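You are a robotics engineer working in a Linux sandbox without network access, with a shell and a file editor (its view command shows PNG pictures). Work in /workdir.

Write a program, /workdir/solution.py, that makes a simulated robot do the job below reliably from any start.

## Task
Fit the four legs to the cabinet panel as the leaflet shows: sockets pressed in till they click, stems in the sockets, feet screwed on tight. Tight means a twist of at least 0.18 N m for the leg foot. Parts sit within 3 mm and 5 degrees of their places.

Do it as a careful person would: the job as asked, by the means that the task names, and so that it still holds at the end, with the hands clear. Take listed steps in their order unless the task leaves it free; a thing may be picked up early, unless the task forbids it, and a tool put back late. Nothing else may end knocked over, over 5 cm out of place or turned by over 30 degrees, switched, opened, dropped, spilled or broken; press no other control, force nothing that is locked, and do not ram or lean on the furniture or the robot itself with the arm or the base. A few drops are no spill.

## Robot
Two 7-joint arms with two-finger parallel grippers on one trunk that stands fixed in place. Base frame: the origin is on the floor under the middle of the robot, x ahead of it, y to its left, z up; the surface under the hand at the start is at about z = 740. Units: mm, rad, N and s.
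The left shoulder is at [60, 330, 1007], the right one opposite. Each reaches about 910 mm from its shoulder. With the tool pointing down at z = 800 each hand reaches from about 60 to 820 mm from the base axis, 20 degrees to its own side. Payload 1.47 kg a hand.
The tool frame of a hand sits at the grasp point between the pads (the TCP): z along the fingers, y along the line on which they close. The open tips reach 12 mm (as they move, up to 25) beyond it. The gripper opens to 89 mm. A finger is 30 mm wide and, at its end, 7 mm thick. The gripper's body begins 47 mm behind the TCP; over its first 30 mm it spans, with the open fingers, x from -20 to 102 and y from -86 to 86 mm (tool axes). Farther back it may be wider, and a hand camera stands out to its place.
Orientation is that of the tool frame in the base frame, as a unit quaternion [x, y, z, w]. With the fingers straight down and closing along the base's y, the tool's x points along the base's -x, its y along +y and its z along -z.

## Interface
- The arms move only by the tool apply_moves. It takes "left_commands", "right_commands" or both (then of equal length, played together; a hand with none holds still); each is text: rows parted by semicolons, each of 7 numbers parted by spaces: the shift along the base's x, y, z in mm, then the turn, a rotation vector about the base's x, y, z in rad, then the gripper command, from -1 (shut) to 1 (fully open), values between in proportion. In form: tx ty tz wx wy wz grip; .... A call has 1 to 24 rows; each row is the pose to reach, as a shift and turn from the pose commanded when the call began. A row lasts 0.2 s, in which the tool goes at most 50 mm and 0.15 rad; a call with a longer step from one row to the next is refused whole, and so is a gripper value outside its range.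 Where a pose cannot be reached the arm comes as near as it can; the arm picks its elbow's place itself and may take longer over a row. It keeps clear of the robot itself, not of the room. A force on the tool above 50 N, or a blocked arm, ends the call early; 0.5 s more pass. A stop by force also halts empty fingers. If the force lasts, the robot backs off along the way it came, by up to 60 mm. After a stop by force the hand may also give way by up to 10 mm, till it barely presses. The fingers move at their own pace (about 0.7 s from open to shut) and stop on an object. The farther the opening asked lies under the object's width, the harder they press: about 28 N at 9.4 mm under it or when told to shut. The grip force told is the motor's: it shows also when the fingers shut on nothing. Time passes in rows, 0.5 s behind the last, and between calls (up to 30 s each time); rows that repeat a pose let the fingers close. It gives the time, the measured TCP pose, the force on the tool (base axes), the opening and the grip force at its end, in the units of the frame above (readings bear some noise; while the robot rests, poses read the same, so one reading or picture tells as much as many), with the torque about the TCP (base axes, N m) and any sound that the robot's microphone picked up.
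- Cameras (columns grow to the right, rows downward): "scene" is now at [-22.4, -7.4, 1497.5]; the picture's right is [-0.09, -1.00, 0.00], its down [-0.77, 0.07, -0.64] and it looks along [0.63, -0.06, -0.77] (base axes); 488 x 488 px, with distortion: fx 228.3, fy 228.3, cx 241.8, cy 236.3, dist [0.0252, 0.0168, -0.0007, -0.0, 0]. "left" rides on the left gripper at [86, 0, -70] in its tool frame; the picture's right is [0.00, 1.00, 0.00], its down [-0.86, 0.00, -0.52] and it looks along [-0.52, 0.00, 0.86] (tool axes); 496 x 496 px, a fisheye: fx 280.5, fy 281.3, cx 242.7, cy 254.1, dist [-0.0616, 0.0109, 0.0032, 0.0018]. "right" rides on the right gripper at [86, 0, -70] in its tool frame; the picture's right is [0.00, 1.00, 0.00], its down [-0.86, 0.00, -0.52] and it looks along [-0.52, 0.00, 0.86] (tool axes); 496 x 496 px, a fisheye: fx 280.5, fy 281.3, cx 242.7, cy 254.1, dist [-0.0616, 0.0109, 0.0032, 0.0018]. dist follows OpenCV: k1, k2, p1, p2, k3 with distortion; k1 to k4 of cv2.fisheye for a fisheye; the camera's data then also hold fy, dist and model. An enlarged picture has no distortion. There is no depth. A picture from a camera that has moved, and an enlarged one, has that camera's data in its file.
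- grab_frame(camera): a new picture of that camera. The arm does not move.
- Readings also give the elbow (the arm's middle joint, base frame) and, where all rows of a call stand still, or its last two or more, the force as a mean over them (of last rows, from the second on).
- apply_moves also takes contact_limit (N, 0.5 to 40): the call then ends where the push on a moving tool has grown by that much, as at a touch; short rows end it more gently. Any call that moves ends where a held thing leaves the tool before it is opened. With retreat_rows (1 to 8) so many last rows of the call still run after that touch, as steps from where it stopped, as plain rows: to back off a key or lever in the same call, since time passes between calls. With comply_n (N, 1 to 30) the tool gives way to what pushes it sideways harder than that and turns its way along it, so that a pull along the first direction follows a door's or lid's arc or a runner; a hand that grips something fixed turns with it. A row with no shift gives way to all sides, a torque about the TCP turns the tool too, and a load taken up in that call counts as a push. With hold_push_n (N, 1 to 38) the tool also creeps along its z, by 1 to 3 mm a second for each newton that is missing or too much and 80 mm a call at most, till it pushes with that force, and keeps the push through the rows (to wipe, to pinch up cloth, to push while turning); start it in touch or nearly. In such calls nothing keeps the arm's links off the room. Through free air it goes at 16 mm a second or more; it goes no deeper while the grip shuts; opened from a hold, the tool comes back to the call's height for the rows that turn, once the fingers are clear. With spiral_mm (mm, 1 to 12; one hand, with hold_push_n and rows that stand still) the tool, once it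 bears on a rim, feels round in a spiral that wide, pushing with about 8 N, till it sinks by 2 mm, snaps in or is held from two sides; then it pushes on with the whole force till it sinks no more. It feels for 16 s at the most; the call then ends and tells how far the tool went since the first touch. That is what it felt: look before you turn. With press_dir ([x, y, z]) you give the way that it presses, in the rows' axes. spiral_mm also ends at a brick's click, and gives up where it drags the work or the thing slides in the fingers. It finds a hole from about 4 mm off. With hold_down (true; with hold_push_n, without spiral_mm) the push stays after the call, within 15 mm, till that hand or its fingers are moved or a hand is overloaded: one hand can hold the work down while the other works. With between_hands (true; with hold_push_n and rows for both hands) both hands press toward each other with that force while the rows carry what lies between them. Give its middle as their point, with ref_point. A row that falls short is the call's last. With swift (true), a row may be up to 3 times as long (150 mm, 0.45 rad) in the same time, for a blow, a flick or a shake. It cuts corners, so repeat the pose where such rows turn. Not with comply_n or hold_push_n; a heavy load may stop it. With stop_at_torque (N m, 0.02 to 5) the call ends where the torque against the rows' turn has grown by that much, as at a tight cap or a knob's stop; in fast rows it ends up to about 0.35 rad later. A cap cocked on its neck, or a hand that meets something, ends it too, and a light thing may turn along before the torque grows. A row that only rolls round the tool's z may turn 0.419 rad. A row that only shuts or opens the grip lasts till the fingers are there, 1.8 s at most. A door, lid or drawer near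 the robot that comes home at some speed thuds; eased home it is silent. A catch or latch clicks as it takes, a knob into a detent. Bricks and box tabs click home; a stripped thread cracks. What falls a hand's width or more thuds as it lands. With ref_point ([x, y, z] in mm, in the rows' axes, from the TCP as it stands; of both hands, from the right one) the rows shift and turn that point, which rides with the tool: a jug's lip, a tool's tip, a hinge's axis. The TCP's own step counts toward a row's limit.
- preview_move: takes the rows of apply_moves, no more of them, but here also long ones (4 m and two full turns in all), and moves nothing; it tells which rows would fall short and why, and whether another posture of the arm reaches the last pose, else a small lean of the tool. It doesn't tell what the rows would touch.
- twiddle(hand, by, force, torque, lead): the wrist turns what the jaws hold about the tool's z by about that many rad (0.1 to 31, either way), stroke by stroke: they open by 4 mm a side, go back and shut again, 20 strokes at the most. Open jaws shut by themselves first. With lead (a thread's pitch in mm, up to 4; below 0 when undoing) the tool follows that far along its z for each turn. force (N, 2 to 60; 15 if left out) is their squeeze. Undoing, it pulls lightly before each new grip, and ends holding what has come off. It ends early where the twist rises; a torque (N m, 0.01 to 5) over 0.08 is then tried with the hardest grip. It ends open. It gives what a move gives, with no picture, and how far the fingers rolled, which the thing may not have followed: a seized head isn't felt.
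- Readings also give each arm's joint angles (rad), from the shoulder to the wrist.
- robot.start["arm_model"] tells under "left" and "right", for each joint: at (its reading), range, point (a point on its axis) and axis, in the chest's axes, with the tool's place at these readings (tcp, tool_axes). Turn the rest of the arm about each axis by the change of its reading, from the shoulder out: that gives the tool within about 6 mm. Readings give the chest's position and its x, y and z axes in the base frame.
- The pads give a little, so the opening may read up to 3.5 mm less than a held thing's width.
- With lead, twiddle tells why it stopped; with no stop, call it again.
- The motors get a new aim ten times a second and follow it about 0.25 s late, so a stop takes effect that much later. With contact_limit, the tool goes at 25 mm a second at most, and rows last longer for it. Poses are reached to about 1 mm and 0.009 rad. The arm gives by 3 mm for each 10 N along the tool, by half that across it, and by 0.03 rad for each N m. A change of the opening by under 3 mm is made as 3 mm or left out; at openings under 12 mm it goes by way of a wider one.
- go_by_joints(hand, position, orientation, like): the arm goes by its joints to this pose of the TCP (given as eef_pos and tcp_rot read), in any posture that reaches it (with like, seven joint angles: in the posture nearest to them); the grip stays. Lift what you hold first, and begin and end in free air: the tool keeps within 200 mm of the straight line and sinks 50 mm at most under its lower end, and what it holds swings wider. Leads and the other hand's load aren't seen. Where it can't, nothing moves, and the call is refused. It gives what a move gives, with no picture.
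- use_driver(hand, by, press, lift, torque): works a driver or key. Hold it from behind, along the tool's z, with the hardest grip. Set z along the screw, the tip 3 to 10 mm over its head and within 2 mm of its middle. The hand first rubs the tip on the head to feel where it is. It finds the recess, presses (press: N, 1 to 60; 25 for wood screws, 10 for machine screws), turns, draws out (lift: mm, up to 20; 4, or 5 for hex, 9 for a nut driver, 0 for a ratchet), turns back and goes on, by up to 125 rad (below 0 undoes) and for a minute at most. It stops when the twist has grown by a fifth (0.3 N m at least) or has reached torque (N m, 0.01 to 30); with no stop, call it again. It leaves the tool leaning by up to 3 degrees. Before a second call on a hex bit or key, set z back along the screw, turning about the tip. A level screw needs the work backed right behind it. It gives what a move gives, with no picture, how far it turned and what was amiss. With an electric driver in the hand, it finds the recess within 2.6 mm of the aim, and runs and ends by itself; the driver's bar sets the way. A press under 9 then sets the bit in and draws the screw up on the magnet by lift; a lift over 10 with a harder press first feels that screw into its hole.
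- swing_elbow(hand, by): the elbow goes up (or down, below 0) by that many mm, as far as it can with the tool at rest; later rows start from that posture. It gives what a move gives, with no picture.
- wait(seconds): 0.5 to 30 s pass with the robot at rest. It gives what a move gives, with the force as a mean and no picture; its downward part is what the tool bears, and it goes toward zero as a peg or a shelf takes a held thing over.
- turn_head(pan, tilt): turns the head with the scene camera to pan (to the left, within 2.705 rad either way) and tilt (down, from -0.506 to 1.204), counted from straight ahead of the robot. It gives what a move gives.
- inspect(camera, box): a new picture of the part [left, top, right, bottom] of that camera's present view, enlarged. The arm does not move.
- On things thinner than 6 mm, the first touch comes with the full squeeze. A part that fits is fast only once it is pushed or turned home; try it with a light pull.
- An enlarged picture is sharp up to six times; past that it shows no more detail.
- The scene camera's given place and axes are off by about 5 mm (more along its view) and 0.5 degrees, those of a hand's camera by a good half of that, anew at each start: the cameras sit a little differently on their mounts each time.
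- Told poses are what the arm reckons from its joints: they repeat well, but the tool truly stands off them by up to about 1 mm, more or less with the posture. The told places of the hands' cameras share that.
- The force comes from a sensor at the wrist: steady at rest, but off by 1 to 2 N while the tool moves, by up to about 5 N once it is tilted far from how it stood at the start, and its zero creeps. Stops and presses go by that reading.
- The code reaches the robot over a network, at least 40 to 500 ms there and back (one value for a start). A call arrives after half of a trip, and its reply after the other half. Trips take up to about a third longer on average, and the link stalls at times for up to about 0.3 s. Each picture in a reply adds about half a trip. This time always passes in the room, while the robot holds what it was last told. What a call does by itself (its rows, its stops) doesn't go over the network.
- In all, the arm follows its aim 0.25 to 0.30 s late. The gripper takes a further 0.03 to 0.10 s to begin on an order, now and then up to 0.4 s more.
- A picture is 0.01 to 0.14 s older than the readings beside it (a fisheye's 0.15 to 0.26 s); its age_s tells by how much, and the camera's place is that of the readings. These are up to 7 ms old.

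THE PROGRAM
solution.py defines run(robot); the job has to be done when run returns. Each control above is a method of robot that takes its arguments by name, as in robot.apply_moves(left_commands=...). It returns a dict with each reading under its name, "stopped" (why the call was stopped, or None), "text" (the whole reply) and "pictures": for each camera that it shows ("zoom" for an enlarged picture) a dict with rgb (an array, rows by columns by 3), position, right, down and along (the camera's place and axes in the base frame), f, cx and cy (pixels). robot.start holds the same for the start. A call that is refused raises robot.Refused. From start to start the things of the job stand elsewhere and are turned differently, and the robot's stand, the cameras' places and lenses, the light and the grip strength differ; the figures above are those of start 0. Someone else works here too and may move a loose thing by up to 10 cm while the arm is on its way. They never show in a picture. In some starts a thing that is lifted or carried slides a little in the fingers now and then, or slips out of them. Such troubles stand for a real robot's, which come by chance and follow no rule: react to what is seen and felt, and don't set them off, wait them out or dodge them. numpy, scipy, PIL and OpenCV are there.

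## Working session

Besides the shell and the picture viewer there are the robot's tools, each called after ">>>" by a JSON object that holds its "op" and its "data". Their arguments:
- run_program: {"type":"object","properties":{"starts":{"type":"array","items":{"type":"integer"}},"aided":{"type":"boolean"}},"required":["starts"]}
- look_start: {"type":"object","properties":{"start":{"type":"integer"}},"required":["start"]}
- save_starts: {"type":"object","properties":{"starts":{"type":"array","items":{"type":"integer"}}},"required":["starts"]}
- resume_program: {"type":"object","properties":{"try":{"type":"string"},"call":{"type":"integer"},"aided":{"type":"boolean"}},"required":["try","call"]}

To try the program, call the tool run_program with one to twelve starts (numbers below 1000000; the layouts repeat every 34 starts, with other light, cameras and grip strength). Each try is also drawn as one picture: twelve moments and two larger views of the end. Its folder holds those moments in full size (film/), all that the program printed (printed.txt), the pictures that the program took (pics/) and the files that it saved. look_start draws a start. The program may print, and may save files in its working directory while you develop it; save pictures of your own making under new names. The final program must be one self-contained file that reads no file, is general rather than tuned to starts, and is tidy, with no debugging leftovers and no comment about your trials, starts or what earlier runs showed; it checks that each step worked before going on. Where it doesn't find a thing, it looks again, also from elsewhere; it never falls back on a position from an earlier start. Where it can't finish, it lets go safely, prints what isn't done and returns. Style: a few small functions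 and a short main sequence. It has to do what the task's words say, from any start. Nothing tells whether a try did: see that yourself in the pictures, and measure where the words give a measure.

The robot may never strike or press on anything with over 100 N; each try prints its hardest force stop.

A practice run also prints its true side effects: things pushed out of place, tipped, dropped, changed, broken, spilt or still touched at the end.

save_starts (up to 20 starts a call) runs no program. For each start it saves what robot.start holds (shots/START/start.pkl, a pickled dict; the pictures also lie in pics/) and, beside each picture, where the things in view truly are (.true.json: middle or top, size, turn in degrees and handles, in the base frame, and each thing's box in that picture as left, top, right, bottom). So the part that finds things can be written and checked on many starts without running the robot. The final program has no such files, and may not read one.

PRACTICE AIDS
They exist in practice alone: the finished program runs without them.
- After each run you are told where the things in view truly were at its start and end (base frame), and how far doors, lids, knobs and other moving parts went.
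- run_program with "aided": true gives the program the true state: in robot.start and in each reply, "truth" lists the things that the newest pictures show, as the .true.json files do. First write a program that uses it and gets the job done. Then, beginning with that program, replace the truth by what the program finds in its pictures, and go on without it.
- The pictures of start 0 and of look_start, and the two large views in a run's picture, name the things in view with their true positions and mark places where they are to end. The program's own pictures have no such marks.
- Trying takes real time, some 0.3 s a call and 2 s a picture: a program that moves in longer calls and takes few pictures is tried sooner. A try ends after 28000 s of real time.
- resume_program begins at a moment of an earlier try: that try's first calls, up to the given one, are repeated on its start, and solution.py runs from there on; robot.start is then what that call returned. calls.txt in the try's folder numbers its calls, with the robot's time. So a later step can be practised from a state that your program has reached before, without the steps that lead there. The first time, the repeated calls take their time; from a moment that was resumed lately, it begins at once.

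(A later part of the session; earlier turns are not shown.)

```bash
cd /workdir && cat b_vis.py
```

```text
# ---------------------------------------------------------------- cameras

class View:
    """A pinhole picture with the pose of its camera."""

    def __init__(self, image, pose, focus, centre):
        self.image, self.pose, self.focus, self.centre = image, pose, focus, np.array(centre)

    def pixels(self, points):
        points = local(self.pose, points)
        return self.centre + self.focus * points[..., :2] / np.maximum(points[..., 2:], 1.0)

    def on_level(self, pixels, z):
        flat = (np.asarray(pixels, float) - self.centre) / self.focus
        ray = flat @ self.pose[:3, :2].T + self.pose[:3, 2]
        return self.pose[:3, 3] + ray * (z - self.pose[2, 3]) / np.minimum(ray[..., 2:], -1e-3)

    def inset(self, pixels):
        """How far pixels lie inside the picture's border."""
        return np.minimum(pixels, np.array(self.image.shape[1::-1]) - 1 - pixels).min(-1)

    def sample(self, pixels):
        pixels = pixels.astype(np.float32)
        return cv2.remap(self.image, pixels[..., 0], pixels[..., 1], cv2.INTER_LINEAR)

    def grid(self):
        return np.dstack(np.indices(self.image.shape[:2])[::-1])

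    def from_above(self, middle, half, step):
        """The same picture as if the camera looked straight down at a rectangle round middle."""
        eye = self.pose[:3, 3]
        size = (2 * np.array(half) / step).astype(int)
        centre = (size - 1) / 2 + (middle[:2] - eye[:2]) / step
        axes = np.array([[0.0, -1, 0], [-1, 0, 0], [0, 0, -1]])
        flat = View(np.zeros(size), frame(eye, axes), (eye[2] - middle[2]) / step, centre[::-1])
        flat.image = self.sample(self.pixels(flat.on_level(flat.grid(), middle[2])))
        return flat


def camera_pose(picture):
    axes = np.array([picture["right"], picture["down"], picture["along"]]).T
    return frame(picture["position"], Rotation.from_matrix(axes).as_matrix())


class Camera:
    def __init__(self, robot, name):
        self.robot, self.name, self.lens = robot, name, robot.start["pictures"][name]
        self.mount_error = np.eye(4)

    def raw_pixels(self, pose, points):
        """Where points show in the camera's own, distorted picture."""
        points, k = local(pose, points), self.lens["dist"]
        across = np.hypot(points[:, 0], points[:, 1]) + 1e-9
        angle = np.arctan2(across, points[:, 2])
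        if self.lens["model"] == "fisheye":
            radius = angle * np.polyval([k[3], k[2], k[1], k[0], 1], angle ** 2)
        else:
            radius = np.tan(np.minimum(angle, 1.0))
            radius = radius * np.polyval([k[1], k[0], 1], radius ** 2)
        return [self.lens["cx"], self.lens["cy"]] + self.lens["f"] * points[:, :2] * (radius / across)[:, None]

    def picture(self, pose, points):
        """An enlarged picture that holds the points."""
        size = len(self.lens["rgb"])
        pixels = np.clip(self.raw_pixels(pose @ self.mount_error, points), 0, size - 1)
        middle, half = (pixels.max(0) + pixels.min(0)) / 2, max(np.ptp(pixels, axis=0).max() / 2, size / 12)
        corners = [int(edge) for edge in np.clip(np.r_[middle - half, middle + half], 0, size - 1)]
        shot = self.robot.inspect(camera=self.name, box=corners)["pictures"]["zoom"]
        return View(shot["rgb"].astype(np.float32), camera_pose(shot) @ self.mount_error, shot["f"], [shot["cx"], shot["cy"]])


# ---------------------------------------------------------------- the panel's holes

def holes_in(view, middle, half, step):
    """Centres and radii (x, y, r) of the round dark spots on the panel's level."""
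    flat = view.from_above(middle, half, step)
    grey = cv2.GaussianBlur(flat.image.mean(2), (0, 0), 0.7)
    white = cv2.morphologyEx(grey, cv2.MORPH_CLOSE, np.ones((2 * int(14 / step) + 1,) * 2, np.uint8))
    dark = (grey < 0.74 * white) & (white > 0.75 * np.percentile(white, 95))
    found = []
    for contour in cv2.findContours(dark.astype(np.uint8), cv2.RETR_LIST, cv2.CHAIN_APPROX_NONE)[0]:
        if len(contour) * step > 15:
            points = flat.on_level(contour[:, 0], PANEL)[:, :2]
            x, y, _ = np.linalg.lstsq(np.c_[2 * points, np.ones(len(points))], (points ** 2).sum(1), rcond=None)[0]
            radii = np.hypot(*(points - [x, y]).T)
            if radii.std() < 0.1 + 0.45 * step + 0.02 * radii.mean() and 3 < radii.mean() < 12:
                found.append([x, y, radii.mean()])
    return np.array(found).reshape(-1, 3)


def panel_from(spots):
    """The panel's pose, if enough of the spots lie as its holes do."""
    best, most = None, 6
    for (a, b), (c, d) in product(permutations(spots[spots[:, 2] > 7, :2], 2), combinations(CORNERS, 2)):
        axes = about_z(heading(b - a) - heading(d - c))
        pose = frame([*(a + b) / 2, PANEL] - axes @ (c + d) / 2, axes)
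        count = (cdist(place(pose, HOLES)[:, :2], spots[:, :2]).min(1) < 9).sum()
        if count > most and axes[0, 0] > 0:
            best, most = pose, count
    return best


def match_holes(spots, panel):
    """The spots that are holes of the panel, on its level, and those holes' numbers."""
    holes = place(panel, HOLES)[:, :2]
    shifts = [spot - hole for spot in spots[spots[:, 2] > 7, :2] for hole in holes[::3] if np.hypot(*(spot - hole)) < 40]
    if not shifts:
        return np.zeros((0, 3)), np.zeros(0, int)
    apart = cdist(spots[:, :2] - np.median(shifts, axis=0), holes)
    near = apart.min(1) < 7
    return np.c_[spots[near, :2], np.full(near.sum(), PANEL)], apart.argmin(1)[near]


def calibrate(camera, views, panel, leeway, step):
    """Finds how a camera sits off its told pose from the panel's holes; returns the panel's pose, refined within leeway."""
    sightings = [(view, *match_holes(holes_in(view, panel[:3, 3], (150, 220), step), panel)) for view in views]
    if sum(len(numbers) for _, _, numbers in sightings) < 3 + 3 * len(views):
        raise Trouble(f"the {camera.name} camera sees too few of the panel's holes")

    def poses(values):
        return frame(values[:3], turn(values[3:6])), panel @ frame([*values[6:8], 0], about_z(values[8]))

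    def misses(values):
        error, moved = poses(values)
        apart = [View(None, view.pose @ error, view.focus, view.centre).on_level(view.pixels(spots), PANEL) - place(moved, HOLES[numbers])
                 for view, spots, numbers in sightings]
        return np.r_[np.vstack(apart).ravel() / step, values / [8, 8, 8, 0.012, 0.012, 0.012, leeway, leeway, leeway / 300]]

    fit = least_squares(misses, np.zeros(9), loss="soft_l1", x_scale="jac")
    log("calibrate", camera.name, [len(n) for _, _, n in sightings], fit.x[:3], np.degrees(fit.x[3:6]), poses(fit.x)[1][:3, 3], "rms %.2f" % (step * fit.fun[:-9].std()))  # DEV
    error, moved = poses(fit.x)
    camera.mount_error = camera.mount_error @ error
    return moved


# ---------------------------------------------------------------- fitting an outline

def hull_of(view, points):
    """The points that outline a convex body in a picture, and their pixels."""
    pixels = view.pixels(points)
    order = cv2.convexHull(pixels.astype(np.float32), clockwise=False, returnPoints=False)[:, 0]
    return points[order], pixels[order]


def outward(corners):
    """The normals and lengths of a polygon's sides."""
    along = np.roll(corners, -1, 0) - corners
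    length = np.linalg.norm(along, axis=1) + 1e-9
    return np.c_[along[:, 1], -along[:, 0]] / length[:, None], length


def within(corners, pixels, margin):
    normals = outward(corners)[0]
    return (pixels @ normals.T - (corners * normals).sum(1)).max(1) < margin


def silhouette(view, bodies, covers, spacing=4.0):
    """Points along the visible outline of convex bodies, and their outward normals in the picture."""
    hulls = [hull_of(view, body) for body in [*bodies, *covers]]
    found = []
    for points, corners in hulls[:len(bodies)]:
        normals, length = outward(corners)
        ends = np.cumsum(length)
        at = np.arange(spacing / 2, ends[-1], spacing)
        edge = np.searchsorted(ends, at)
        back = ((ends[edge] - at) / length[edge])[:, None]
        samples = points[edge] * back + np.roll(points, -1, 0)[edge] * (1 - back)
        pixels = view.pixels(samples)
        hidden = [within(other, pixels, 1.5) for _, other in hulls if other is not corners]
        found.append(np.c_[samples, normals[edge]][~np.any([view.inset(pixels) < 4, *hidden], axis=0)])
    return np.hsplit(np.vstack(found), [3])


def edges_near(view, pixels, normals, reach):
    """How far along each normal the likeliest edge lies (pixels), and its contrast."""
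    steps = np.arange(-np.ceil(reach) - 2, np.ceil(reach) + 2.1, 0.5)
    sideways = normals[:, None, ::-1] * [1, -1]
    line = pixels[:, None] + normals[:, None] * steps[:, None]
    colour = sum(view.sample(line + sideways * k) for k in (-1.5, 0, 1.5)) / 3 + 20
    slope, between = colour[:, 4:] - colour[:, :-4], colour[:, 2:-2]
    tint = slope - slope.mean(2, keepdims=True) * between / between.mean(2, keepdims=True)
    contrast = np.hypot(slope.mean(2), 2.5 * np.linalg.norm(tint, axis=2)) / np.median(between.mean(2), axis=1, keepdims=True)
    steps = steps[2:-2]
    peak = (contrast[:, 1:-1] >= contrast[:, :-2]) & (contrast[:, 1:-1] > contrast[:, 2:])
    best = (contrast[:, 1:-1] * peak * np.exp(-(steps[1:-1] / reach) ** 2)).argmax(1) + 1
    before, top, after = (contrast[np.arange(len(best)), best + k] for k in (-1, 0, 1))
    return steps[best] + np.clip(0.25 * (before - after) / np.minimum(before + after - 2 * top, -1e-6), -0.25, 0.25), top


def outline_misses(view, covers, part, axes, window):
    """For each point of an outline: its way to an edge, that edge's contrast, and how the six moves of the part shift it."""
    points, normals = silhouette(view, part.bodies, covers)
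    if len(points) < 12:
        return np.zeros((12, 8))
    pixels = view.pixels(points)
    moves = [*axes.T, *(np.cross(axis, points - part.middle) for axis in axes.T)]
    slopes = [((view.pixels(points + 0.01 * move) - pixels) * normals).sum(1) * 100 for move in moves]
    return np.transpose([*edges_near(view, pixels, normals, window), *slopes])


def fit_outline(sights, part, freedom, reach=5.0, axes=np.eye(3)):
    """Moves a part onto the edges in pictures, each given with the bodies that cover some of it.

    Freedom is its leeway along the axes (mm) and about them (rad). Returns the moved part and the share of its outline on edges."""
    freedom, total = np.array(freedom) + 1e-6, np.zeros(6)
    scale = np.mean([view.focus / max(local(view.pose, part.middle)[2], 50) for view, _ in sights])
    for window in np.geomspace(reach * scale, 2.5, 9):
        rows = np.vstack([outline_misses(view, covers, part, axes, window) for view, covers in sights])
        miss, contrast, slopes, step = rows[:, 0], rows[:, 1], rows[:, 2:], np.zeros(6)
        for spread in (window / 2, window / 4, window / 4, window / 4):
            weight = np.minimum(contrast / 0.2, 1) / (1 + ((miss - slopes @ step) / spread) ** 2) ** 2 / spread ** 2 / 4
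            step = np.linalg.solve(slopes.T * weight @ slopes + np.diag(freedom ** -2), slopes.T * weight @ miss - total / freedom ** 2)
        total += step
        part = Part(part.kind, frame(part.middle + axes @ step[:3], turn(axes @ step[3:])) @ frame(-part.middle) @ part.pose)
    return part, np.mean((np.abs(miss - slopes @ step) < 0.7 + 0.2 * scale) & (contrast > 0.06))


def best_fit(sights, guesses, freedom, reach, axes=np.eye(3)):
    """The best of the fits that begin at the guesses and, for a stem, at each turn of its hexagon."""
    part, share = max((fit_outline(sights, guess, freedom, reach, axes) for guess in guesses), key=lambda fit: fit[1])
    turned = [Part(part.kind, part.pose @ frame(rotation=about_z(angle))) for angle in (0.26, 0.52, 0.79) if part.kind == "stem"]
    return max([(part, share)] + [fit_outline(sights, other, freedom, 2, axes) for other in turned], key=lambda fit: fit[1])


# ---------------------------------------------------------------- finding the loose parts

STEP = 1.25  # mm a pixel in a plan of the bench
TIPS = {"socket": [(0, 0), (180, 0), (38, 0), (96, 0), (127, 90)], "stem": [(0, 0), (90, 0), (180, 0)], "foot": [(0, 0), (180, 0), (67, 0), (90, 0)]}
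LEVEL = [10, 10, 0, 0, 0, 0.2]  # the leeway of a part that stands on something level
ANYHOW = [10, 10, 10, 0.2, 0.2, 0.2]


def ways_to_rest(kind):
    """Groups of like orientations in which a part can rest: tipped over one of its sides, then turned about the vertical."""
    for tip, side in TIPS[kind]:
        tipped = turn([np.radians(tip), 0, 0]) @ about_z(np.radians(side))
        for first in (0, 180) if tip % 180 else (0,):
            yield [about_z(np.radians(first + yaw)) @ tipped for yaw in (range(0, 180, 15) if tip % 180 or kind == "socket" else [0])]


def beyond_panel(panel, point):
    """How far outside the panel's edge a point lies."""
    return (np.abs(local(panel, point)[:2]) - SLAB[-1, :2]).max()


def covers_of(view, part, panel, others):
    """The bodies that may hide some of a part or merge with it."""
    near = [other for other in others if other is not part and np.linalg.norm(other.middle - part.middle) < 260]
    behind = beyond_panel(panel, part.middle) > 0 and (part.middle - view.pose[:3, 3])[:2] @ (part.middle - panel[:3, 3])[:2] > 0
    return [body for other in near for body in other.bodies[:3]] + [place(panel, SLAB)] * int(behind)


def paint(view, bodies, grow=0):
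    mask = np.zeros(view.image.shape[:2], np.uint8)
    for body in bodies:
        cv2.fillConvexPoly(mask, np.round(hull_of(view, body)[1] * 16).astype(np.int32), 1, shift=4)
    return cv2.dilate(mask, np.ones((2 * grow + 1,) * 2, np.uint8)) > 0


def mosaic(views, panel):
    """Pictures from one place joined into a plan of the bench, in which wood is grey of level 100."""
    bench = place(panel, BENCH)
    total, weights = 0.0, 1e-6
    for view in views:
        plan = view.from_above(bench.mean(0), np.ptp(bench, axis=0)[:2] / 2 + 15, STEP)
        weight = np.maximum(view.inset(view.pixels(plan.on_level(plan.grid(), TABLE))), 0)[..., None]
        colours = plan.image[(weight[..., 0] > 0) & paint(plan, [bench])] + 4
        tint = colours[:, 2] / colours[:, 0]
        wood = np.median(colours[tint < 1.15 * np.percentile(tint, 20)], axis=0)
        total, weights = total + weight * (plan.image + 4) * 100 / wood, weights + weight
    plan.image = np.where(weights > 1e-3, total / weights, 100).astype(np.float32)
    return plan


def not_wood(plan):
    """Where a plan is off the wood's colour, and its brightness."""
    colour = cv2.GaussianBlur(plan.image, (0, 0), 0.8)
    light = colour.mean(2)
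    return (colour[..., 2] > 1.14 * colour[..., 0]) | (light < 42), light


def plastic_in(plan, panel, leaflet, known=()):
    """How much each pixel speaks for a further part; before the panel and the leaflet, a part is the darker."""
    foreign, light = not_wood(plan)
    pale, white = paint(plan, [place(panel, SLAB), *leaflet.bodies], 2), cv2.morphologyEx(light, cv2.MORPH_CLOSE, np.ones((75, 75), np.uint8))
    evidence = np.where(foreign & (light < np.where(pale, 0.85 * white, 135)), 1.0, np.where(pale, -0.3, -2.0))
    return evidence * (paint(plan, [place(panel, BENCH)]) & ~paint(plan, [body for part in known for body in part.bodies], 2))


def resting(kind, axes, pixel, view, panel):
    """A part with these axes at rest on the bench or the panel, with its middle at a pixel."""
    middle = axes[:, 2] * HEIGHT[kind] / 2
    rise = middle[2] - (np.vstack(SHAPES[kind]) @ axes[2]).min()
    level = PANEL if beyond_panel(panel, view.on_level(pixel, PANEL + rise)) < 0 else TABLE
    return Part(kind, frame(view.on_level(pixel, level + rise) - middle, axes))


def best_match(plan, panel, evidence, spot, kind, orientations):
    """The resting part that covers a spot and most of the evidence round it, and that evidence."""
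    half, matches = int(max(HEIGHT[kind], 60) / STEP), []
    window = View(np.zeros((2 * half + 1,) * 2), plan.pose, plan.focus, plan.centre - spot + half)
    around = cv2.getRectSubPix(evidence.astype(np.float32), (4 * half + 1,) * 2, tuple(map(float, spot)))
    for axes in orientations:
        stencil = paint(window, resting(kind, axes, spot, plan, panel).bodies).astype(np.float32)
        _, gain, _, at = cv2.minMaxLoc(cv2.matchTemplate(around, stencil, cv2.TM_CCORR) * stencil[::-1, ::-1])
        matches.append((resting(kind, axes, spot + at - half, plan, panel), gain))
    return max(matches, key=lambda match: match[1])


def find_leaflet(plan, panel):
    foreign, light = not_wood(plan)
    evidence = np.where(foreign, light > 75, -1) * (paint(plan, [place(panel, BENCH)]) & ~paint(plan, [place(panel, SLAB)]))
    leaning = [about_z(np.radians(yaw)) @ turn([np.radians(25), 0, 0]) for yaw in range(60, 121, 4)]
    leaflet = best_match(plan, panel, evidence, plan.pixels(place(panel, [300, 0, 100])), "leaflet", leaning)[0]
    return fit_outline([(plan, [])], leaflet, LEVEL, 10)[0]


def guesses_at(plan, panel, evidence, spot, kinds):
    """The resting parts that could be the plastic at a spot."""
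    matches = [best_match(plan, panel, evidence, spot, kind, group) for kind in kinds for group in ways_to_rest(kind)]
    return [guess for guess, gain in matches if gain > max([250] + [0.6 * other for _, other in matches])]


def find_parts(plan, panel, leaflet, known, least_share):
    """Explains the plastic in a plan, from the camera outward, by parts of the kinds of which fewer than four are known."""
    kinds = [kind for kind in SEAT if sum(part.kind == kind for part in known) < 4]
    evidence, grid, found = plastic_in(plan, panel, leaflet, known), plan.grid(), []
    untried = (cv2.blur(1.0 * (evidence > 0), (13, 13)) > 0.9) & ~paint(plan, leaflet.bodies)
    while untried.any():
        spot = grid[untried][np.linalg.norm(grid[untried] - plan.centre, axis=1).argmin()]
        untried[untried] = np.linalg.norm(grid[untried] - spot, axis=1) > 15 / STEP
        fits = [fit_outline([(plan, covers_of(plan, guess, panel, known + found))], guess, LEVEL) for guess in guesses_at(plan, panel, evidence, spot, kinds)]
        scored = [(evidence[paint(plan, part.bodies)].sum() * share ** 2 * (1.25 if part.upright else 1), share, part)
                  for part, share in fits if share > least_share]
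        score, share, part = max(scored, key=lambda each: each[0], default=(0, 0, None))
        if score > 700 * least_share ** 2:
            part.sure = part.upright and share > 0.8 and not known
            part.note = f"{score:.0f}/{share:.2f}"  # DEV
            found.append(part)
            evidence[paint(plan, part.bodies)] = 0
            untried &= ~paint(plan, part.bodies, 4)
    return found


def likely_poses(plans, kind, middle):
    """Poses near a point in which a part covers most of the evidence in plans from several sides, the best two of each tilt."""
    plans = [plan.from_above(middle, (151, 151), 2.0) for plan in plans]
    spots = np.mgrid[-60:61:3, -60:61:3, TABLE + 12:TABLE + 150:4].reshape(3, -1).T + middle * [1, 1, 0]
    pixels = [tuple(plan.pixels(spots).round().astype(int).clip(0, 150).T[::-1]) for plan in plans]
    likely = []
    for tilt in (0, 20, 40, 65, 90, 115, 140, 160, 180):
        matches = []
        for yaw, spin in product(range(0, 360, 15), (0, 45, 90, 135) if kind == "socket" and tilt % 180 else (0,)):
            axes = Rotation.from_euler("ZXZ", [yaw, tilt, spin], degrees=True).as_matrix()
            stencils = [paint(plan, Part.about(kind, middle, axes).bodies)[35:-35, 35:-35].astype(np.float32) for plan in plans]
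            gains = sum(cv2.filter2D(plan.image, -1, stencil)[at] for plan, stencil, at in zip(plans, stencils, pixels))
            matches.append((gains.max(), Part.about(kind, spots[gains.argmax()], axes)))
        likely += sorted(matches, key=lambda match: -match[0])[:3]
    return [part for _, part in sorted(likely, key=lambda match: -match[0])]


def mouth_shows(sights, part):
    """How well the pictures bear out the mouth of a part's bore, from -0.3 to 0.7; nothing where it faces away."""
    found = []
    for view, covers in sights if part.kind in MOUTHS else ():
        mouth = place(part.pose, MOUTHS[part.kind])
        facing, sight = mouth.mean(0) - part.middle, view.pose[:3, 3] - part.middle
        points, normals = silhouette(view, [mouth], covers)
        if facing @ sight > 0.3 * np.linalg.norm(facing) * np.linalg.norm(sight) and len(points):
            miss, contrast = edges_near(view, view.pixels(points), normals, 3)
            found += list((np.abs(miss) < 1.5) & (contrast > 0.06))
    return np.mean(found) - 0.3 if found else 0


def pose_from(sights, plans, kind, middle, guesses):
    """The pose of a part near a point that best explains the edges and the evidence of several views; its score and its share."""
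    def rated(part, share):
        gain = sum(plan.image[paint(plan, part.bodies)].sum() for plan in plans)
        return max(gain, 1) * share ** 2 * (1 + mouth_shows(sights, part)), share, part

    guesses = guesses + likely_poses(plans, kind, likely_poses(plans, kind, middle)[0].middle)
    best = max((rated(*fit_outline(sights, guess, ANYHOW, 6)) for guess in guesses), key=lambda fit: fit[0])[2]
    ends = [best, Part.about(kind, best.middle, best.pose[:3, :3] * [1, -1, -1])]
    return max((rated(*best_fit(sights, [end], ANYHOW, 4)) for end in ends), key=lambda fit: fit[0])
```

```bash
cd /workdir && cat c_hand.py
```

```text
# ---------------------------------------------------------------- a hand

BODY = [box([-40, -86, -130], [40, 86, -47]), box([0, -30, -130], [110, 30, -47]), box([-55, -55, -300], [55, 55, -130])]


def tip_reach(gap):
    """How far the fingertips reach beyond the TCP."""
    return 25.5 - 13.5 * (max(gap, 0) / 89) ** 2.5


def fingers(gap, opening):
    """The room that the fingers and their links take between two openings, as boxes in the tool's frame."""
    tip = tip_reach(gap)
    return [box([-half, side * gap / 2, low], [half, side * (opening / 2 + thick), high])
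            for half, thick, low, high in ((15, 8, tip - 9, tip), (15, 14, -15, tip - 9), (19, 42, -47, -15)) for side in (1, -1)]


class Hand:
    def __init__(self, robot, name):
        self.robot, self.name, self.side = robot, name, 1 if name == "left" else -1
        self.reading, self.opening = robot.start, 89.0
        self.shoulder = np.add(robot.start["chest position"], robot.start["arm_model"][name]["point"][0])
        self.camera = Camera(robot, name)
        self.camera_seat = np.linalg.inv(self.pose) @ camera_pose(self.camera.lens)
        self.load, self.grasp = None, None  # the held part, in the tool's frame, and how it was gripped

    def read(self, what):
        return np.array(self.reading[f"{self.name}_{what}"])

    @property
    def pose(self):
        return frame(self.read("eef_pos"), Rotation.from_quat(self.read("tcp_rot")).as_matrix())

    @property
    def held(self):
        return Part(self.load.kind, self.pose @ self.load.pose)

    @property
    def holding(self):
        return self.read("grip_force") > 8 and self.read("finger_gap") > 20

    @property
    def covers(self):
        """What the hand hides from its own camera."""
        gap = self.read("finger_gap")
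        return [place(self.pose, body) for body in fingers(gap, gap) + [box([-20, -40, -60], [19, 40, -42.5])]]

    @property
    def parked(self):
        return self.pose[0, 3] < 230

    @property
    def roll(self):
        """The last joint's angle, counted about the tool's z."""
        return -self.side * self.read("joint angles")[6]

    def roll_at(self, pose):
        """About the roll that a pose needs."""
        return -heading(-local(pose, self.shoulder))

    def wrist_at(self, pose):
        """Where the forearm ends, in the tool's frame."""
        return about_z(-self.roll_at(pose)) @ [-76, 0, 0] - UP * 247

    def slack(self, pose):
        """How much of the arm's length a pose leaves to spare."""
        return 648.8 - np.linalg.norm(local(pose, self.shoulder) - self.wrist_at(pose))

    def boxes(self, pose, gap, opening):
        """The room that the hand and wrist take at a pose, in the tool's frame."""
        return fingers(gap, opening) + BODY + [bounds(self.wrist_at(pose)[None], 55)]

    def reaches(self, pose):
        """Whether the arm can take a pose and lift from it, with the tool not nearly in line with the forearm."""
        outward = pose[:2, 2] @ (pose[:2, 3] - self.shoulder[:2]) / np.linalg.norm(pose[:2, 3] - self.shoulder[:2])
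        slack = min(self.slack(pose), self.slack(raised(pose, 50)))
        return slack > 10 and abs(self.roll_at(pose)) < 2.8 and (outward < 0.35 or (slack < 45 and outward < 0.7))

    def within_reach(self, pose):
        """The pose, leaned away from the shoulder as far as the arm's length calls for."""
        away = np.cross(pose[:3, 3] - self.shoulder, UP)
        leaned = (frame(pose[:3, 3], turn(away / np.linalg.norm(away) * lean) @ pose[:3, :3]) for lean in np.arange(0, 0.7, 0.01))
        return next((option for option in leaned if self.slack(option) > 8), pose)

    def play(self, poses, **options):
        """Goes through the poses, a row each; tells whether nothing stopped it."""
        base, grip = self.pose, np.clip(self.opening / 44.5 - 1, -1, 1)
        for first in range(0, len(poses), 24):
            rows = [[*(pose - base)[:3, 3], *Rotation.from_matrix(pose[:3, :3] @ base[:3, :3].T).as_rotvec(), grip]
                    for pose in poses[first:first + 24]]
            text = ";".join(" ".join(f"{value:.4f}" for value in row) for row in rows)
            try:
                self.reading = self.robot.apply_moves(**{self.name + "_commands": text}, **options)
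            except self.robot.Refused as refusal:
                raise Trouble(f"a move of the {self.name} hand was refused: {refusal}")
            show(self, f"play {len(rows)} {options or ''}", quiet=not options)  # DEV
            if self.reading["stopped"]:
                return False
            base = poses[first + len(rows) - 1]
        return True

    def path(self, start, goal, step):
        """Rows that ease from start to goal by step mm at the most, rolling the way that the last joint allows."""
        shift, change = (goal - start)[:3, 3], start[:3, :3].T @ goal[:3, :3]
        roll = np.arctan2(change[1, 0] - change[0, 1], change[0, 0] + change[1, 1])
        swing = Rotation.from_matrix(change @ about_z(-roll)).as_rotvec()
        if abs(roll) > 0.5:
            wanted = self.roll_at(goal) - self.roll
            roll = wanted + wrap(roll - wanted)
        rows = max(np.linalg.norm(shift) / step, np.hypot(np.linalg.norm(swing), roll) / 0.115)
        count = int(rows) + 2 if rows > 0.15 else 1
        steps = np.minimum(np.minimum(np.arange(1, count + 1), np.arange(count, 0, -1)), 2)
        return [frame(start[:3, 3] + shift * s, start[:3, :3] @ turn(swing * s) @ about_z(roll * s)) for s in np.cumsum(steps) / steps.sum()]

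    def follow(self, rows, **options):
        """Goes through rows that lead through free air."""
        if not self.play(rows, **options):
            raise Trouble(f"the {self.name} hand was stopped: {self.reading['stopped']}")
        if np.abs((self.pose - rows[-1]) * [60, 60, 60, 1]).max() > 12:
            raise Trouble(f"the {self.name} hand fell short of its aim")

    def move(self, *stops, step=20):
        stops = [self.pose, *stops]
        self.follow([row for start, goal in zip(stops, stops[1:]) for row in self.path(start, goal, step)])

    def creep(self, goal):
        """Goes to a pose among things, ready to stop at a touch, and makes good what is left of the way."""
        self.follow(self.path(self.pose, goal, 10), contact_limit=8)
        self.move(goal)

    def lifted(self, pose, height):
        return self.within_reach(raised(pose, max(height - pose[2, 3], 0)))

    def swing(self, goal, height):
        """Goes up to a height, then by the joints to a pose, which it takes with the elbow up."""
        if self.pose[2, 3] < height - 3:
            self.move(self.lifted(self.pose, height), step=40)
        like = [-self.side * heading(goal[:3, 3] - self.shoulder), 0.3, 0, 1.6, 0, 1.2, -self.side * self.roll_at(goal)]
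        try:
            self.reading = self.robot.go_by_joints(hand=self.name, position=goal[:3, 3].tolist(), like=like,
                                                   orientation=Rotation.from_matrix(goal[:3, :3]).as_quat().tolist())
            show(self, "swing", quiet=True)  # DEV
        except self.robot.Refused:
            log("REFUSED swing")  # DEV
            self.move(goal, step=40)

    def travel(self, goal, height):
        """Goes up to a height, across and down to the goal."""
        if self.parked or abs(self.read("joint angles")[2]) > 0.3:
            self.swing(self.lifted(goal, height + 40), height + 40)
            self.move(goal, step=30)
        else:
            self.move(self.lifted(self.pose, height), self.lifted(goal, height), goal, step=40)

    def park(self):
        """Goes out to the side, clear of the bench and of the scene camera's view."""
        if not self.parked:
            self.swing(frame([200, 620 * self.side, 1030], tool_axes(2.2 * self.side)), 975)

    def grip(self, opening):
        self.opening = opening
        self.play([self.pose])

    def press(self, force, seconds, **options):
        """Pushes along the fingers, giving way sideways."""
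        return self.play([self.pose] * round(seconds * 5), hold_push_n=force, **(options or {"comply_n": 1.5}))

    def spin(self, angle, step, **options):
        """Turns about the tool's z, by step a row at the most."""
        angles = np.linspace(0, angle, int(abs(angle) / step) + 2)[1:]
        return self.play([self.pose @ frame(rotation=about_z(each)) for each in angles], **options)

    def look(self, points):
        self.reading = self.robot.wait(seconds=0.8)
        return self.camera.picture(self.pose @ self.camera_seat, points)
```

```bash
cd /workdir && sed -n 1,290p d_job.py
```

```text
# ---------------------------------------------------------------- what is known of the bench

class Bench:
    def __init__(self, robot):
        self.hands = [Hand(robot, "left"), Hand(robot, "right")]
        self.scene = Camera(robot, "scene")
        self.eye = camera_pose(self.scene.lens)
        self.panel, self.leaflet, self.loose = None, None, []
        self.legs = [{} for _ in CORNERS]

    @property
    def parts(self):
        return self.loose + [part for leg in self.legs for part in leg.values()]

    @property
    def safe_height(self):
        """Where an empty hand passes over everything."""
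        return max([TABLE + HEIGHT["stem"]] + [part.points[:, 2].max() for part in self.parts]) + 45

    def lacking(self, kind):
        return [corner for corner, leg in enumerate(self.legs) if kind not in leg]

    def seat(self, corner, kind):
        """Where a part of that kind belongs."""
        return self.panel @ frame(CORNERS[corner] + UP * SEAT[kind], about_z(np.pi / 2))

    def obstacles(self, but=None):
        return np.vstack([part.points for part in self.parts + [self.leaflet] if part is not but] + [place(self.panel, FIXTURE_EDGES)])

    def clearance(self, pose, boxes, obstacles):
        """The least room, up to 15 mm, round boxes that ride with the tool."""
        corners, points = np.vstack(boxes), local(pose, obstacles)
        points = points[((points > corners.min(0) - 15) & (points < corners.max(0) + 15)).all(1)]
        corners = local(self.panel, place(pose, corners))
        return min([corners[:, 2].min() + PANEL - TABLE, distance_to(SLAB, corners).min(), distance_to(FIXTURE[1], corners).min()]
                   + [distance_to(each, points).min(initial=15) for each in boxes])

    def park(self, but=None):
        for hand in self.hands:
            if hand is not but:
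                hand.park()

    def travel(self, hand, goal):
        self.park(but=hand)
        hand.travel(goal, self.safe_height)

    def carry(self, hand, goal):
        """Takes the held part to a pose, as low as the things on the way allow, with room for it to slide."""
        obstacles, gap = self.obstacles(), hand.read("finger_gap")
        way, needed = [hand.pose] + hand.path(hand.pose, goal, 15), []
        for pose in way:
            boxes = hand.boxes(pose, gap, gap) + [bounds(np.vstack([body, body + UP * 7])) for body in hand.load.bodies]
            levels = np.arange(min(hand.pose[2, 3], goal[2, 3]), 1100, 4)
            needed.append(next((z for z in levels if self.clearance(raised(pose, z - pose[2, 3]), boxes, obstacles) > 11), 1100))
        needed[0], needed[-1] = max(needed[0], way[0][2, 3]), max(needed[-1], goal[2, 3])
        rows_apart = np.abs(np.subtract.outer(range(len(way)), range(len(way))))
        heights = (needed - 14 * np.maximum(rows_apart - 1, 0)).max(1)
        rows = [hand.within_reach(raised(pose, z - pose[2, 3])) for pose, z in zip(way, heights)]
        hand.follow(hand.path(hand.pose, rows[0], 20) + rows[1:] + hand.path(rows[-1], goal, 15))


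def find_panel(bench):
    """Looks for the panel's holes where the head points, then to both sides; returns the picture that shows them."""
    ahead = bench.eye[:3, 3] + bench.eye[:3, 2] * 640 / bench.eye[0, 2]
    for x, y in ((0, 0), (0, 200), (0, -200), (120, 0), (0, 400), (0, -400)):
        middle = np.array([ahead[0] + x, ahead[1] + y, PANEL])
        view = bench.scene.picture(bench.eye, middle + box([-180, -260, 0], [180, 260, 0]))
        bench.panel = panel_from(holes_in(view, middle, (200, 280), 0.8))
        if bench.panel is not None:
            return view
    raise Trouble("the panel was not found")


def calibrate_hand(bench, hand):
    """Views the nearer holes from four sides; returns the panel's pose as this hand finds it."""
    own = place(bench.panel, CORNERS[CORNERS[:, 1] * hand.side > 0])
    middle, views = own.mean(0) - [40, 0, 0], []
    for around, height in ((1.0, 180), (2.4, 115), (3.8, 180), (5.2, 180)):
        axes = tool_axes(heading(middle - hand.shoulder) + hand.side * around)
        bench.travel(hand, hand.within_reach(frame(middle + UP * height, axes)))
        views.append(hand.look(np.vstack([box(corner - [30, 50, 0], corner + [30, 50, 0]) for corner in own])))
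    return calibrate(hand.camera, views, bench.panel, 30, 0.35)


def take_bearings(bench):
    """Finds the panel, and how each of the three cameras truly sits."""
    bench.park()
    view = find_panel(bench)
    left, right = [calibrate_hand(bench, hand) for hand in bench.hands]
    bench.panel = frame((left + right)[:3, 3] / 2, about_z(heading((left + right)[:3, 0])))
    calibrate(bench.scene, [view], bench.panel, 0.01, 0.8)


def shows(bench, plan, evidence, part):
    """Whether a plan shows a part where it is thought to be."""
    seen, share = fit_outline([(plan, covers_of(plan, part, bench.panel, bench.parts))], part, LEVEL)
    return share > 0.6 and np.linalg.norm(seen.middle - part.middle) < 4 and np.mean(evidence[paint(plan, part.bodies)] > 0) > 0.7


def at_corners(bench):
    """The next part of each leg as it would stand if it were let go over its place: all the way in, or just started."""
    return [Part(kind, raised(bench.seat(corner, kind), lift)) for corner, leg in enumerate(bench.legs)
            for kind in list(SEAT)[len(leg):len(leg) + 1] for lift in (0, DEPTH[kind] - 2)]


def add_parts(bench, plan):
    """Adds the further parts that a plan shows: first the distinct ones, then whatever may be a missing one."""
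    for part in at_corners(bench):
        if shows(bench, plan, plastic_in(plan, bench.panel, bench.leaflet, bench.loose), part):
            bench.loose.append(part)
    for least_share in (0.6, 0.35):
        bench.loose += find_parts(plan, bench.panel, bench.leaflet, bench.parts, least_share)
    log_survey(bench, plan)  # DEV


def survey(bench):
    """Finds the leaflet and the loose parts with the scene camera."""
    bench.park()
    thirds = [place(bench.panel, box([-215, y - 220, -30], [340, y + 220, 70])) for y in (-410, 0, 410)]
    plan = mosaic([bench.scene.picture(bench.eye, third) for third in thirds], bench.panel)
    bench.leaflet = bench.leaflet or find_leaflet(plan, bench.panel)
    evidence = plastic_in(plan, bench.panel, bench.leaflet)
    bench.loose = [part for part in bench.loose if part.sure and shows(bench, plan, evidence, part)]
    add_parts(bench, plan)


def go_over(bench, point, height, around=0.0):
    """Takes the nearer hand over a point to look down on it."""
    hand = min(bench.hands, key=lambda each: np.linalg.norm(point - each.shoulder))
    away = heading(point - hand.shoulder)
    back = about_z(away) @ [max(np.linalg.norm((point - hand.shoulder)[:2]) - 640, 20), 0, 0]
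    hand.opening = 89
    bench.travel(hand, hand.within_reach(frame([*(point - back)[:2], height], tool_axes(away + np.pi + around))))
    return hand


def search(bench, kind):
    """Looks down on the bench with the hands' cameras for a part that the scene camera does not show."""
    for x, y in product((90, -100), (0, -330, 330)):
        middle = place(bench.panel, [x, y, -30])
        view = go_over(bench, middle, TABLE + 310).look(middle + box([-140, -240, 0], [150, 240, 0]))
        add_parts(bench, mosaic([view], bench.panel))
        if any(part.kind == kind for part in bench.loose):
            return
    raise Trouble(f"no further {kind} was found")


def examine(bench, part):
    """Views a doubtful part from two sides to find just how it lies; forgets it if there is none."""
    sights, middle, height = [], part.middle, bench.safe_height + 25
    bench.loose.remove(part)
    for around in (-0.8, 0.8):
        hand = go_over(bench, middle, height, around)
        view = hand.look(bounds(middle[None], [75, 75, 20]))
        sights.append((view, hand.covers + covers_of(view, part, bench.panel, bench.parts)))
    plan = mosaic([hand.look(bounds(middle[None], [170, 170, 0]))], bench.panel)
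    evidence = plastic_in(plan, bench.panel, bench.leaflet, bench.parts)
    guesses = [part] + guesses_at(plan, bench.panel, evidence, plan.pixels(middle), [part.kind])
    guesses += [other for other in at_corners(bench) if other.kind == part.kind and np.linalg.norm(other.middle - middle) < 40]
    seen, share = best_fit(sights, guesses, ANYHOW, 8)
    log_examine(bench, sights, plan, part, seen, share)  # DEV
    if share < 0.6:
        raise Trouble(f"what seemed a {part.kind} is none")
    seen.sure = True
    bench.loose.append(seen)


# ---------------------------------------------------------------- choosing a move

Grip = namedtuple("Grip", "pose gap opening")  # the tool's pose, and the width between the fingers when shut and open
GRIP_HEIGHT = {"socket": 22, "stem": 65, "foot": 24}
FITTING_GRIP = {"socket": (42, 4), "stem": (34, 19), "foot": (52, 18)}  # the width, and how far the tips pass the grip's height
STANDING_PITCH = {"socket": (-0.3, 1.05), "stem": (-0.75, 1.3), "foot": (-0.3, 1.05)}  # the tool's, to stand a part upright


def grips_on(part, for_fitting):
    """Grips across a part's axis, each with what speaks against it. To be fitted, a part is taken along its axis."""
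    kind, (gap, bite) = part.kind, FITTING_GRIP[part.kind]
    yaws = np.arange(24) * np.pi / 12 + heading(part.pose[2, :2]) * (not part.upright)
    if kind == "socket":
        yaws = np.pi / 2 * np.array([1, 3] if for_fitting else range(4))
    for yaw, pitch in product(yaws, [0] if for_fitting else np.arange(-21, 21) * np.pi / 21):
        axes, tipped = part.pose[:3, :3] @ tool_axes(yaw, pitch), abs(pitch - np.clip(pitch, *STANDING_PITCH[kind]))
        if kind == "socket" and not for_fitting:
            gap = 72 if abs(np.sin(yaw)) > 0.5 else 46
        if axes[2, 2] < -0.65 and abs(axes[2, 1]) < 0.5:
            fault = 20 * tipped + 8 * np.arccos(min(-axes[2, 2], 1)) + 3 * abs(pitch) + 10 * abs(axes[2, 1])
            for depth, spare in product([bite] if for_fitting else (18, 12, 7), (22, 9)):
                point = place(part.pose, UP * GRIP_HEIGHT[kind]) - axes[:, 2] * (tip_reach(gap) - depth)
                yield Grip(frame(point, axes), gap, min(gap + spare, 89)), fault - 0.5 * depth - 0.25 * spare


def backed_off(pose):
    return pose @ frame(-UP * 54)


def best_grip(bench, hand, part, for_fitting):
    """The cost of the best grip that is in reach and has room, and that grip; or None."""
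    obstacles, own, best = bench.obstacles(but=part), part.points, None
    options = [(fault + abs(hand.roll_at(grip.pose)), grip) for grip, fault in grips_on(part, for_fitting) if hand.reaches(grip.pose)]
    for fault, grip in sorted(options, key=lambda option: option[0]):
        if best and fault > best[0]:
            break
        boxes = hand.boxes(grip.pose, grip.gap, grip.opening)
        room = bench.clearance(grip.pose, boxes, obstacles)
        if room > 1.5 and min(distance_to(body, local(grip.pose, own)).min() for body in BODY) > 4:
            room = min(room, bench.clearance(backed_off(grip.pose), boxes, obstacles))
            if room > 1.5 and (not best or fault + 8 - min(room, 8) < best[0]):
                best = fault + 8 - min(room, 8), grip
    return best


def corners_for(bench, hand, kind):
    """The corners lacking that kind which a hand can work at; first those that the other one is farthest from."""
    def slacks(corner):
        pose = frame(bench.seat(corner, "foot")[:3, 3] + UP * 45, tool_axes(0))
        return hand.slack(pose), max(each.slack(pose) for each in bench.hands if each is not hand)

    return sorted((corner for corner in bench.lacking(kind) if slacks(corner)[0] > min(slacks(corner)[1], 20)), key=lambda corner: slacks(corner)[1])


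def choose_move(bench, kind):
    """The hand and the part to go on with, and whether it can fit that part at once. Parts on the panel come first."""
    parts = [part for part in bench.loose if part.kind == kind]
    for group, for_fitting in product(([part for part in parts if beyond_panel(bench.panel, part.middle) < 10], parts), (True, False)):
        pairs = [(hand, part) for hand, part in product(bench.hands, group) if not for_fitting or (part.upright and corners_for(bench, hand, kind))]
        moves = [(hand, part, best[0]) for hand, part in pairs if (best := best_grip(bench, hand, part, for_fitting))]
        if moves:
            choice = [hand for hand, _, _ in moves].count
            return *min(moves, key=lambda move: (choice(move[0]) * for_fitting, move[2]))[:2], for_fitting
    raise Trouble(f"no {kind} can be gripped")


def free_spots(bench, hand, taker):
    """Level places to set a part down on, the best first: roomy, near, and within reach of the hand that takes it next."""
    others = np.array([part.middle for part in bench.loose] + list(place(bench.panel, CORNERS)))[:, :2]
    spots = []
    for x, y in product(range(-120, 121, 20), range(-500, 501, 20)):
        spot = place(bench.panel, [x, y, 0])
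        edge, room = beyond_panel(bench.panel, spot), np.linalg.norm(others - spot[:2], axis=1).min()
        spot[2] = PANEL if edge < 0 else TABLE
        giving, taking = (each.slack(frame(spot + UP * 130, tool_axes(0))) for each in (hand, taker))
        if not -45 < edge < 80 and room > 65 and taking > 20:
            way = np.linalg.norm(spot - hand.pose[:3, 3])
            spots.append((min(room, 110) + min(giving, 20) / 2 + min(taking, 40) / 2 - abs(x) / 5 - way / 12, spot))
    return [spot for _, spot in sorted(spots, key=lambda each: -each[0])]


def resting_pose(bench, hand):
    """A pose of the tool that sets the held part down on a free spot, as nearly upright as the grip allows."""
    kind, axis, obstacles = hand.load.kind, hand.load.pose[:3, 2], bench.obstacles()
    wanted = np.arctan2(axis[0], -axis[2])
    pitch = np.clip(wanted, *STANDING_PITCH[kind])
    takers = [each for each in [hand, *bench.hands] if corners_for(bench, each, kind) and abs(pitch - wanted) < 0.3]
    for spot in free_spots(bench, hand, (takers + [hand])[0])[:150]:
        poses = []
        for axes in (tool_axes(yaw, pitch) for yaw in np.arange(24) * np.pi / 12):
            offset = [*(axes @ hand.load.middle)[:2], (np.vstack(hand.load.bodies) @ axes[2]).min()]
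            poses.append(frame(spot - offset, axes))
        for pose in sorted(filter(hand.reaches, poses), key=lambda each: abs(hand.roll_at(each)) + abs(hand.roll_at(each) - hand.roll)):
            boxes = hand.boxes(pose, hand.grasp.gap, hand.grasp.opening)
            if bench.clearance(raised(pose, 10), boxes, obstacles) > 10:
                return pose
    raise Trouble(f"there is no free spot to set the {kind} down")


# ---------------------------------------------------------------- taking and setting down

def look_closely(bench, hand, part):
    """Measures a loose part's pose anew with the hand's camera."""
    view = hand.look(bounds(part.points, [25, 25, 0]))
    sights = [(view, hand.covers + covers_of(view, part, bench.panel, bench.parts))]
    guesses = [Part(part.kind, frame(shift) @ part.pose) for shift in [(0, 0, 0), *prism(ring(8, 4), 0)]]
    seen, share = best_fit(sights, guesses, LEVEL, 6)
    log_fit("loose", sights, part, seen, share)  # DEV
    if share < 0.65:
        raise Trouble(f"the {part.kind} is not as it was")
    part.pose = seen.pose


def pick_up(bench, hand, part, for_fitting):
    part.sure, grip = False, best_grip(bench, hand, part, for_fitting)[1]
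    hand.opening = 89
    bench.travel(hand, hand.lifted(raised(backed_off(grip.pose), 46), bench.safe_height - 30))
    look_closely(bench, hand, part)
    best = best_grip(bench, hand, part, for_fitting)
    if not best:
        raise Trouble(f"there is no room to grip the {part.kind}")
```

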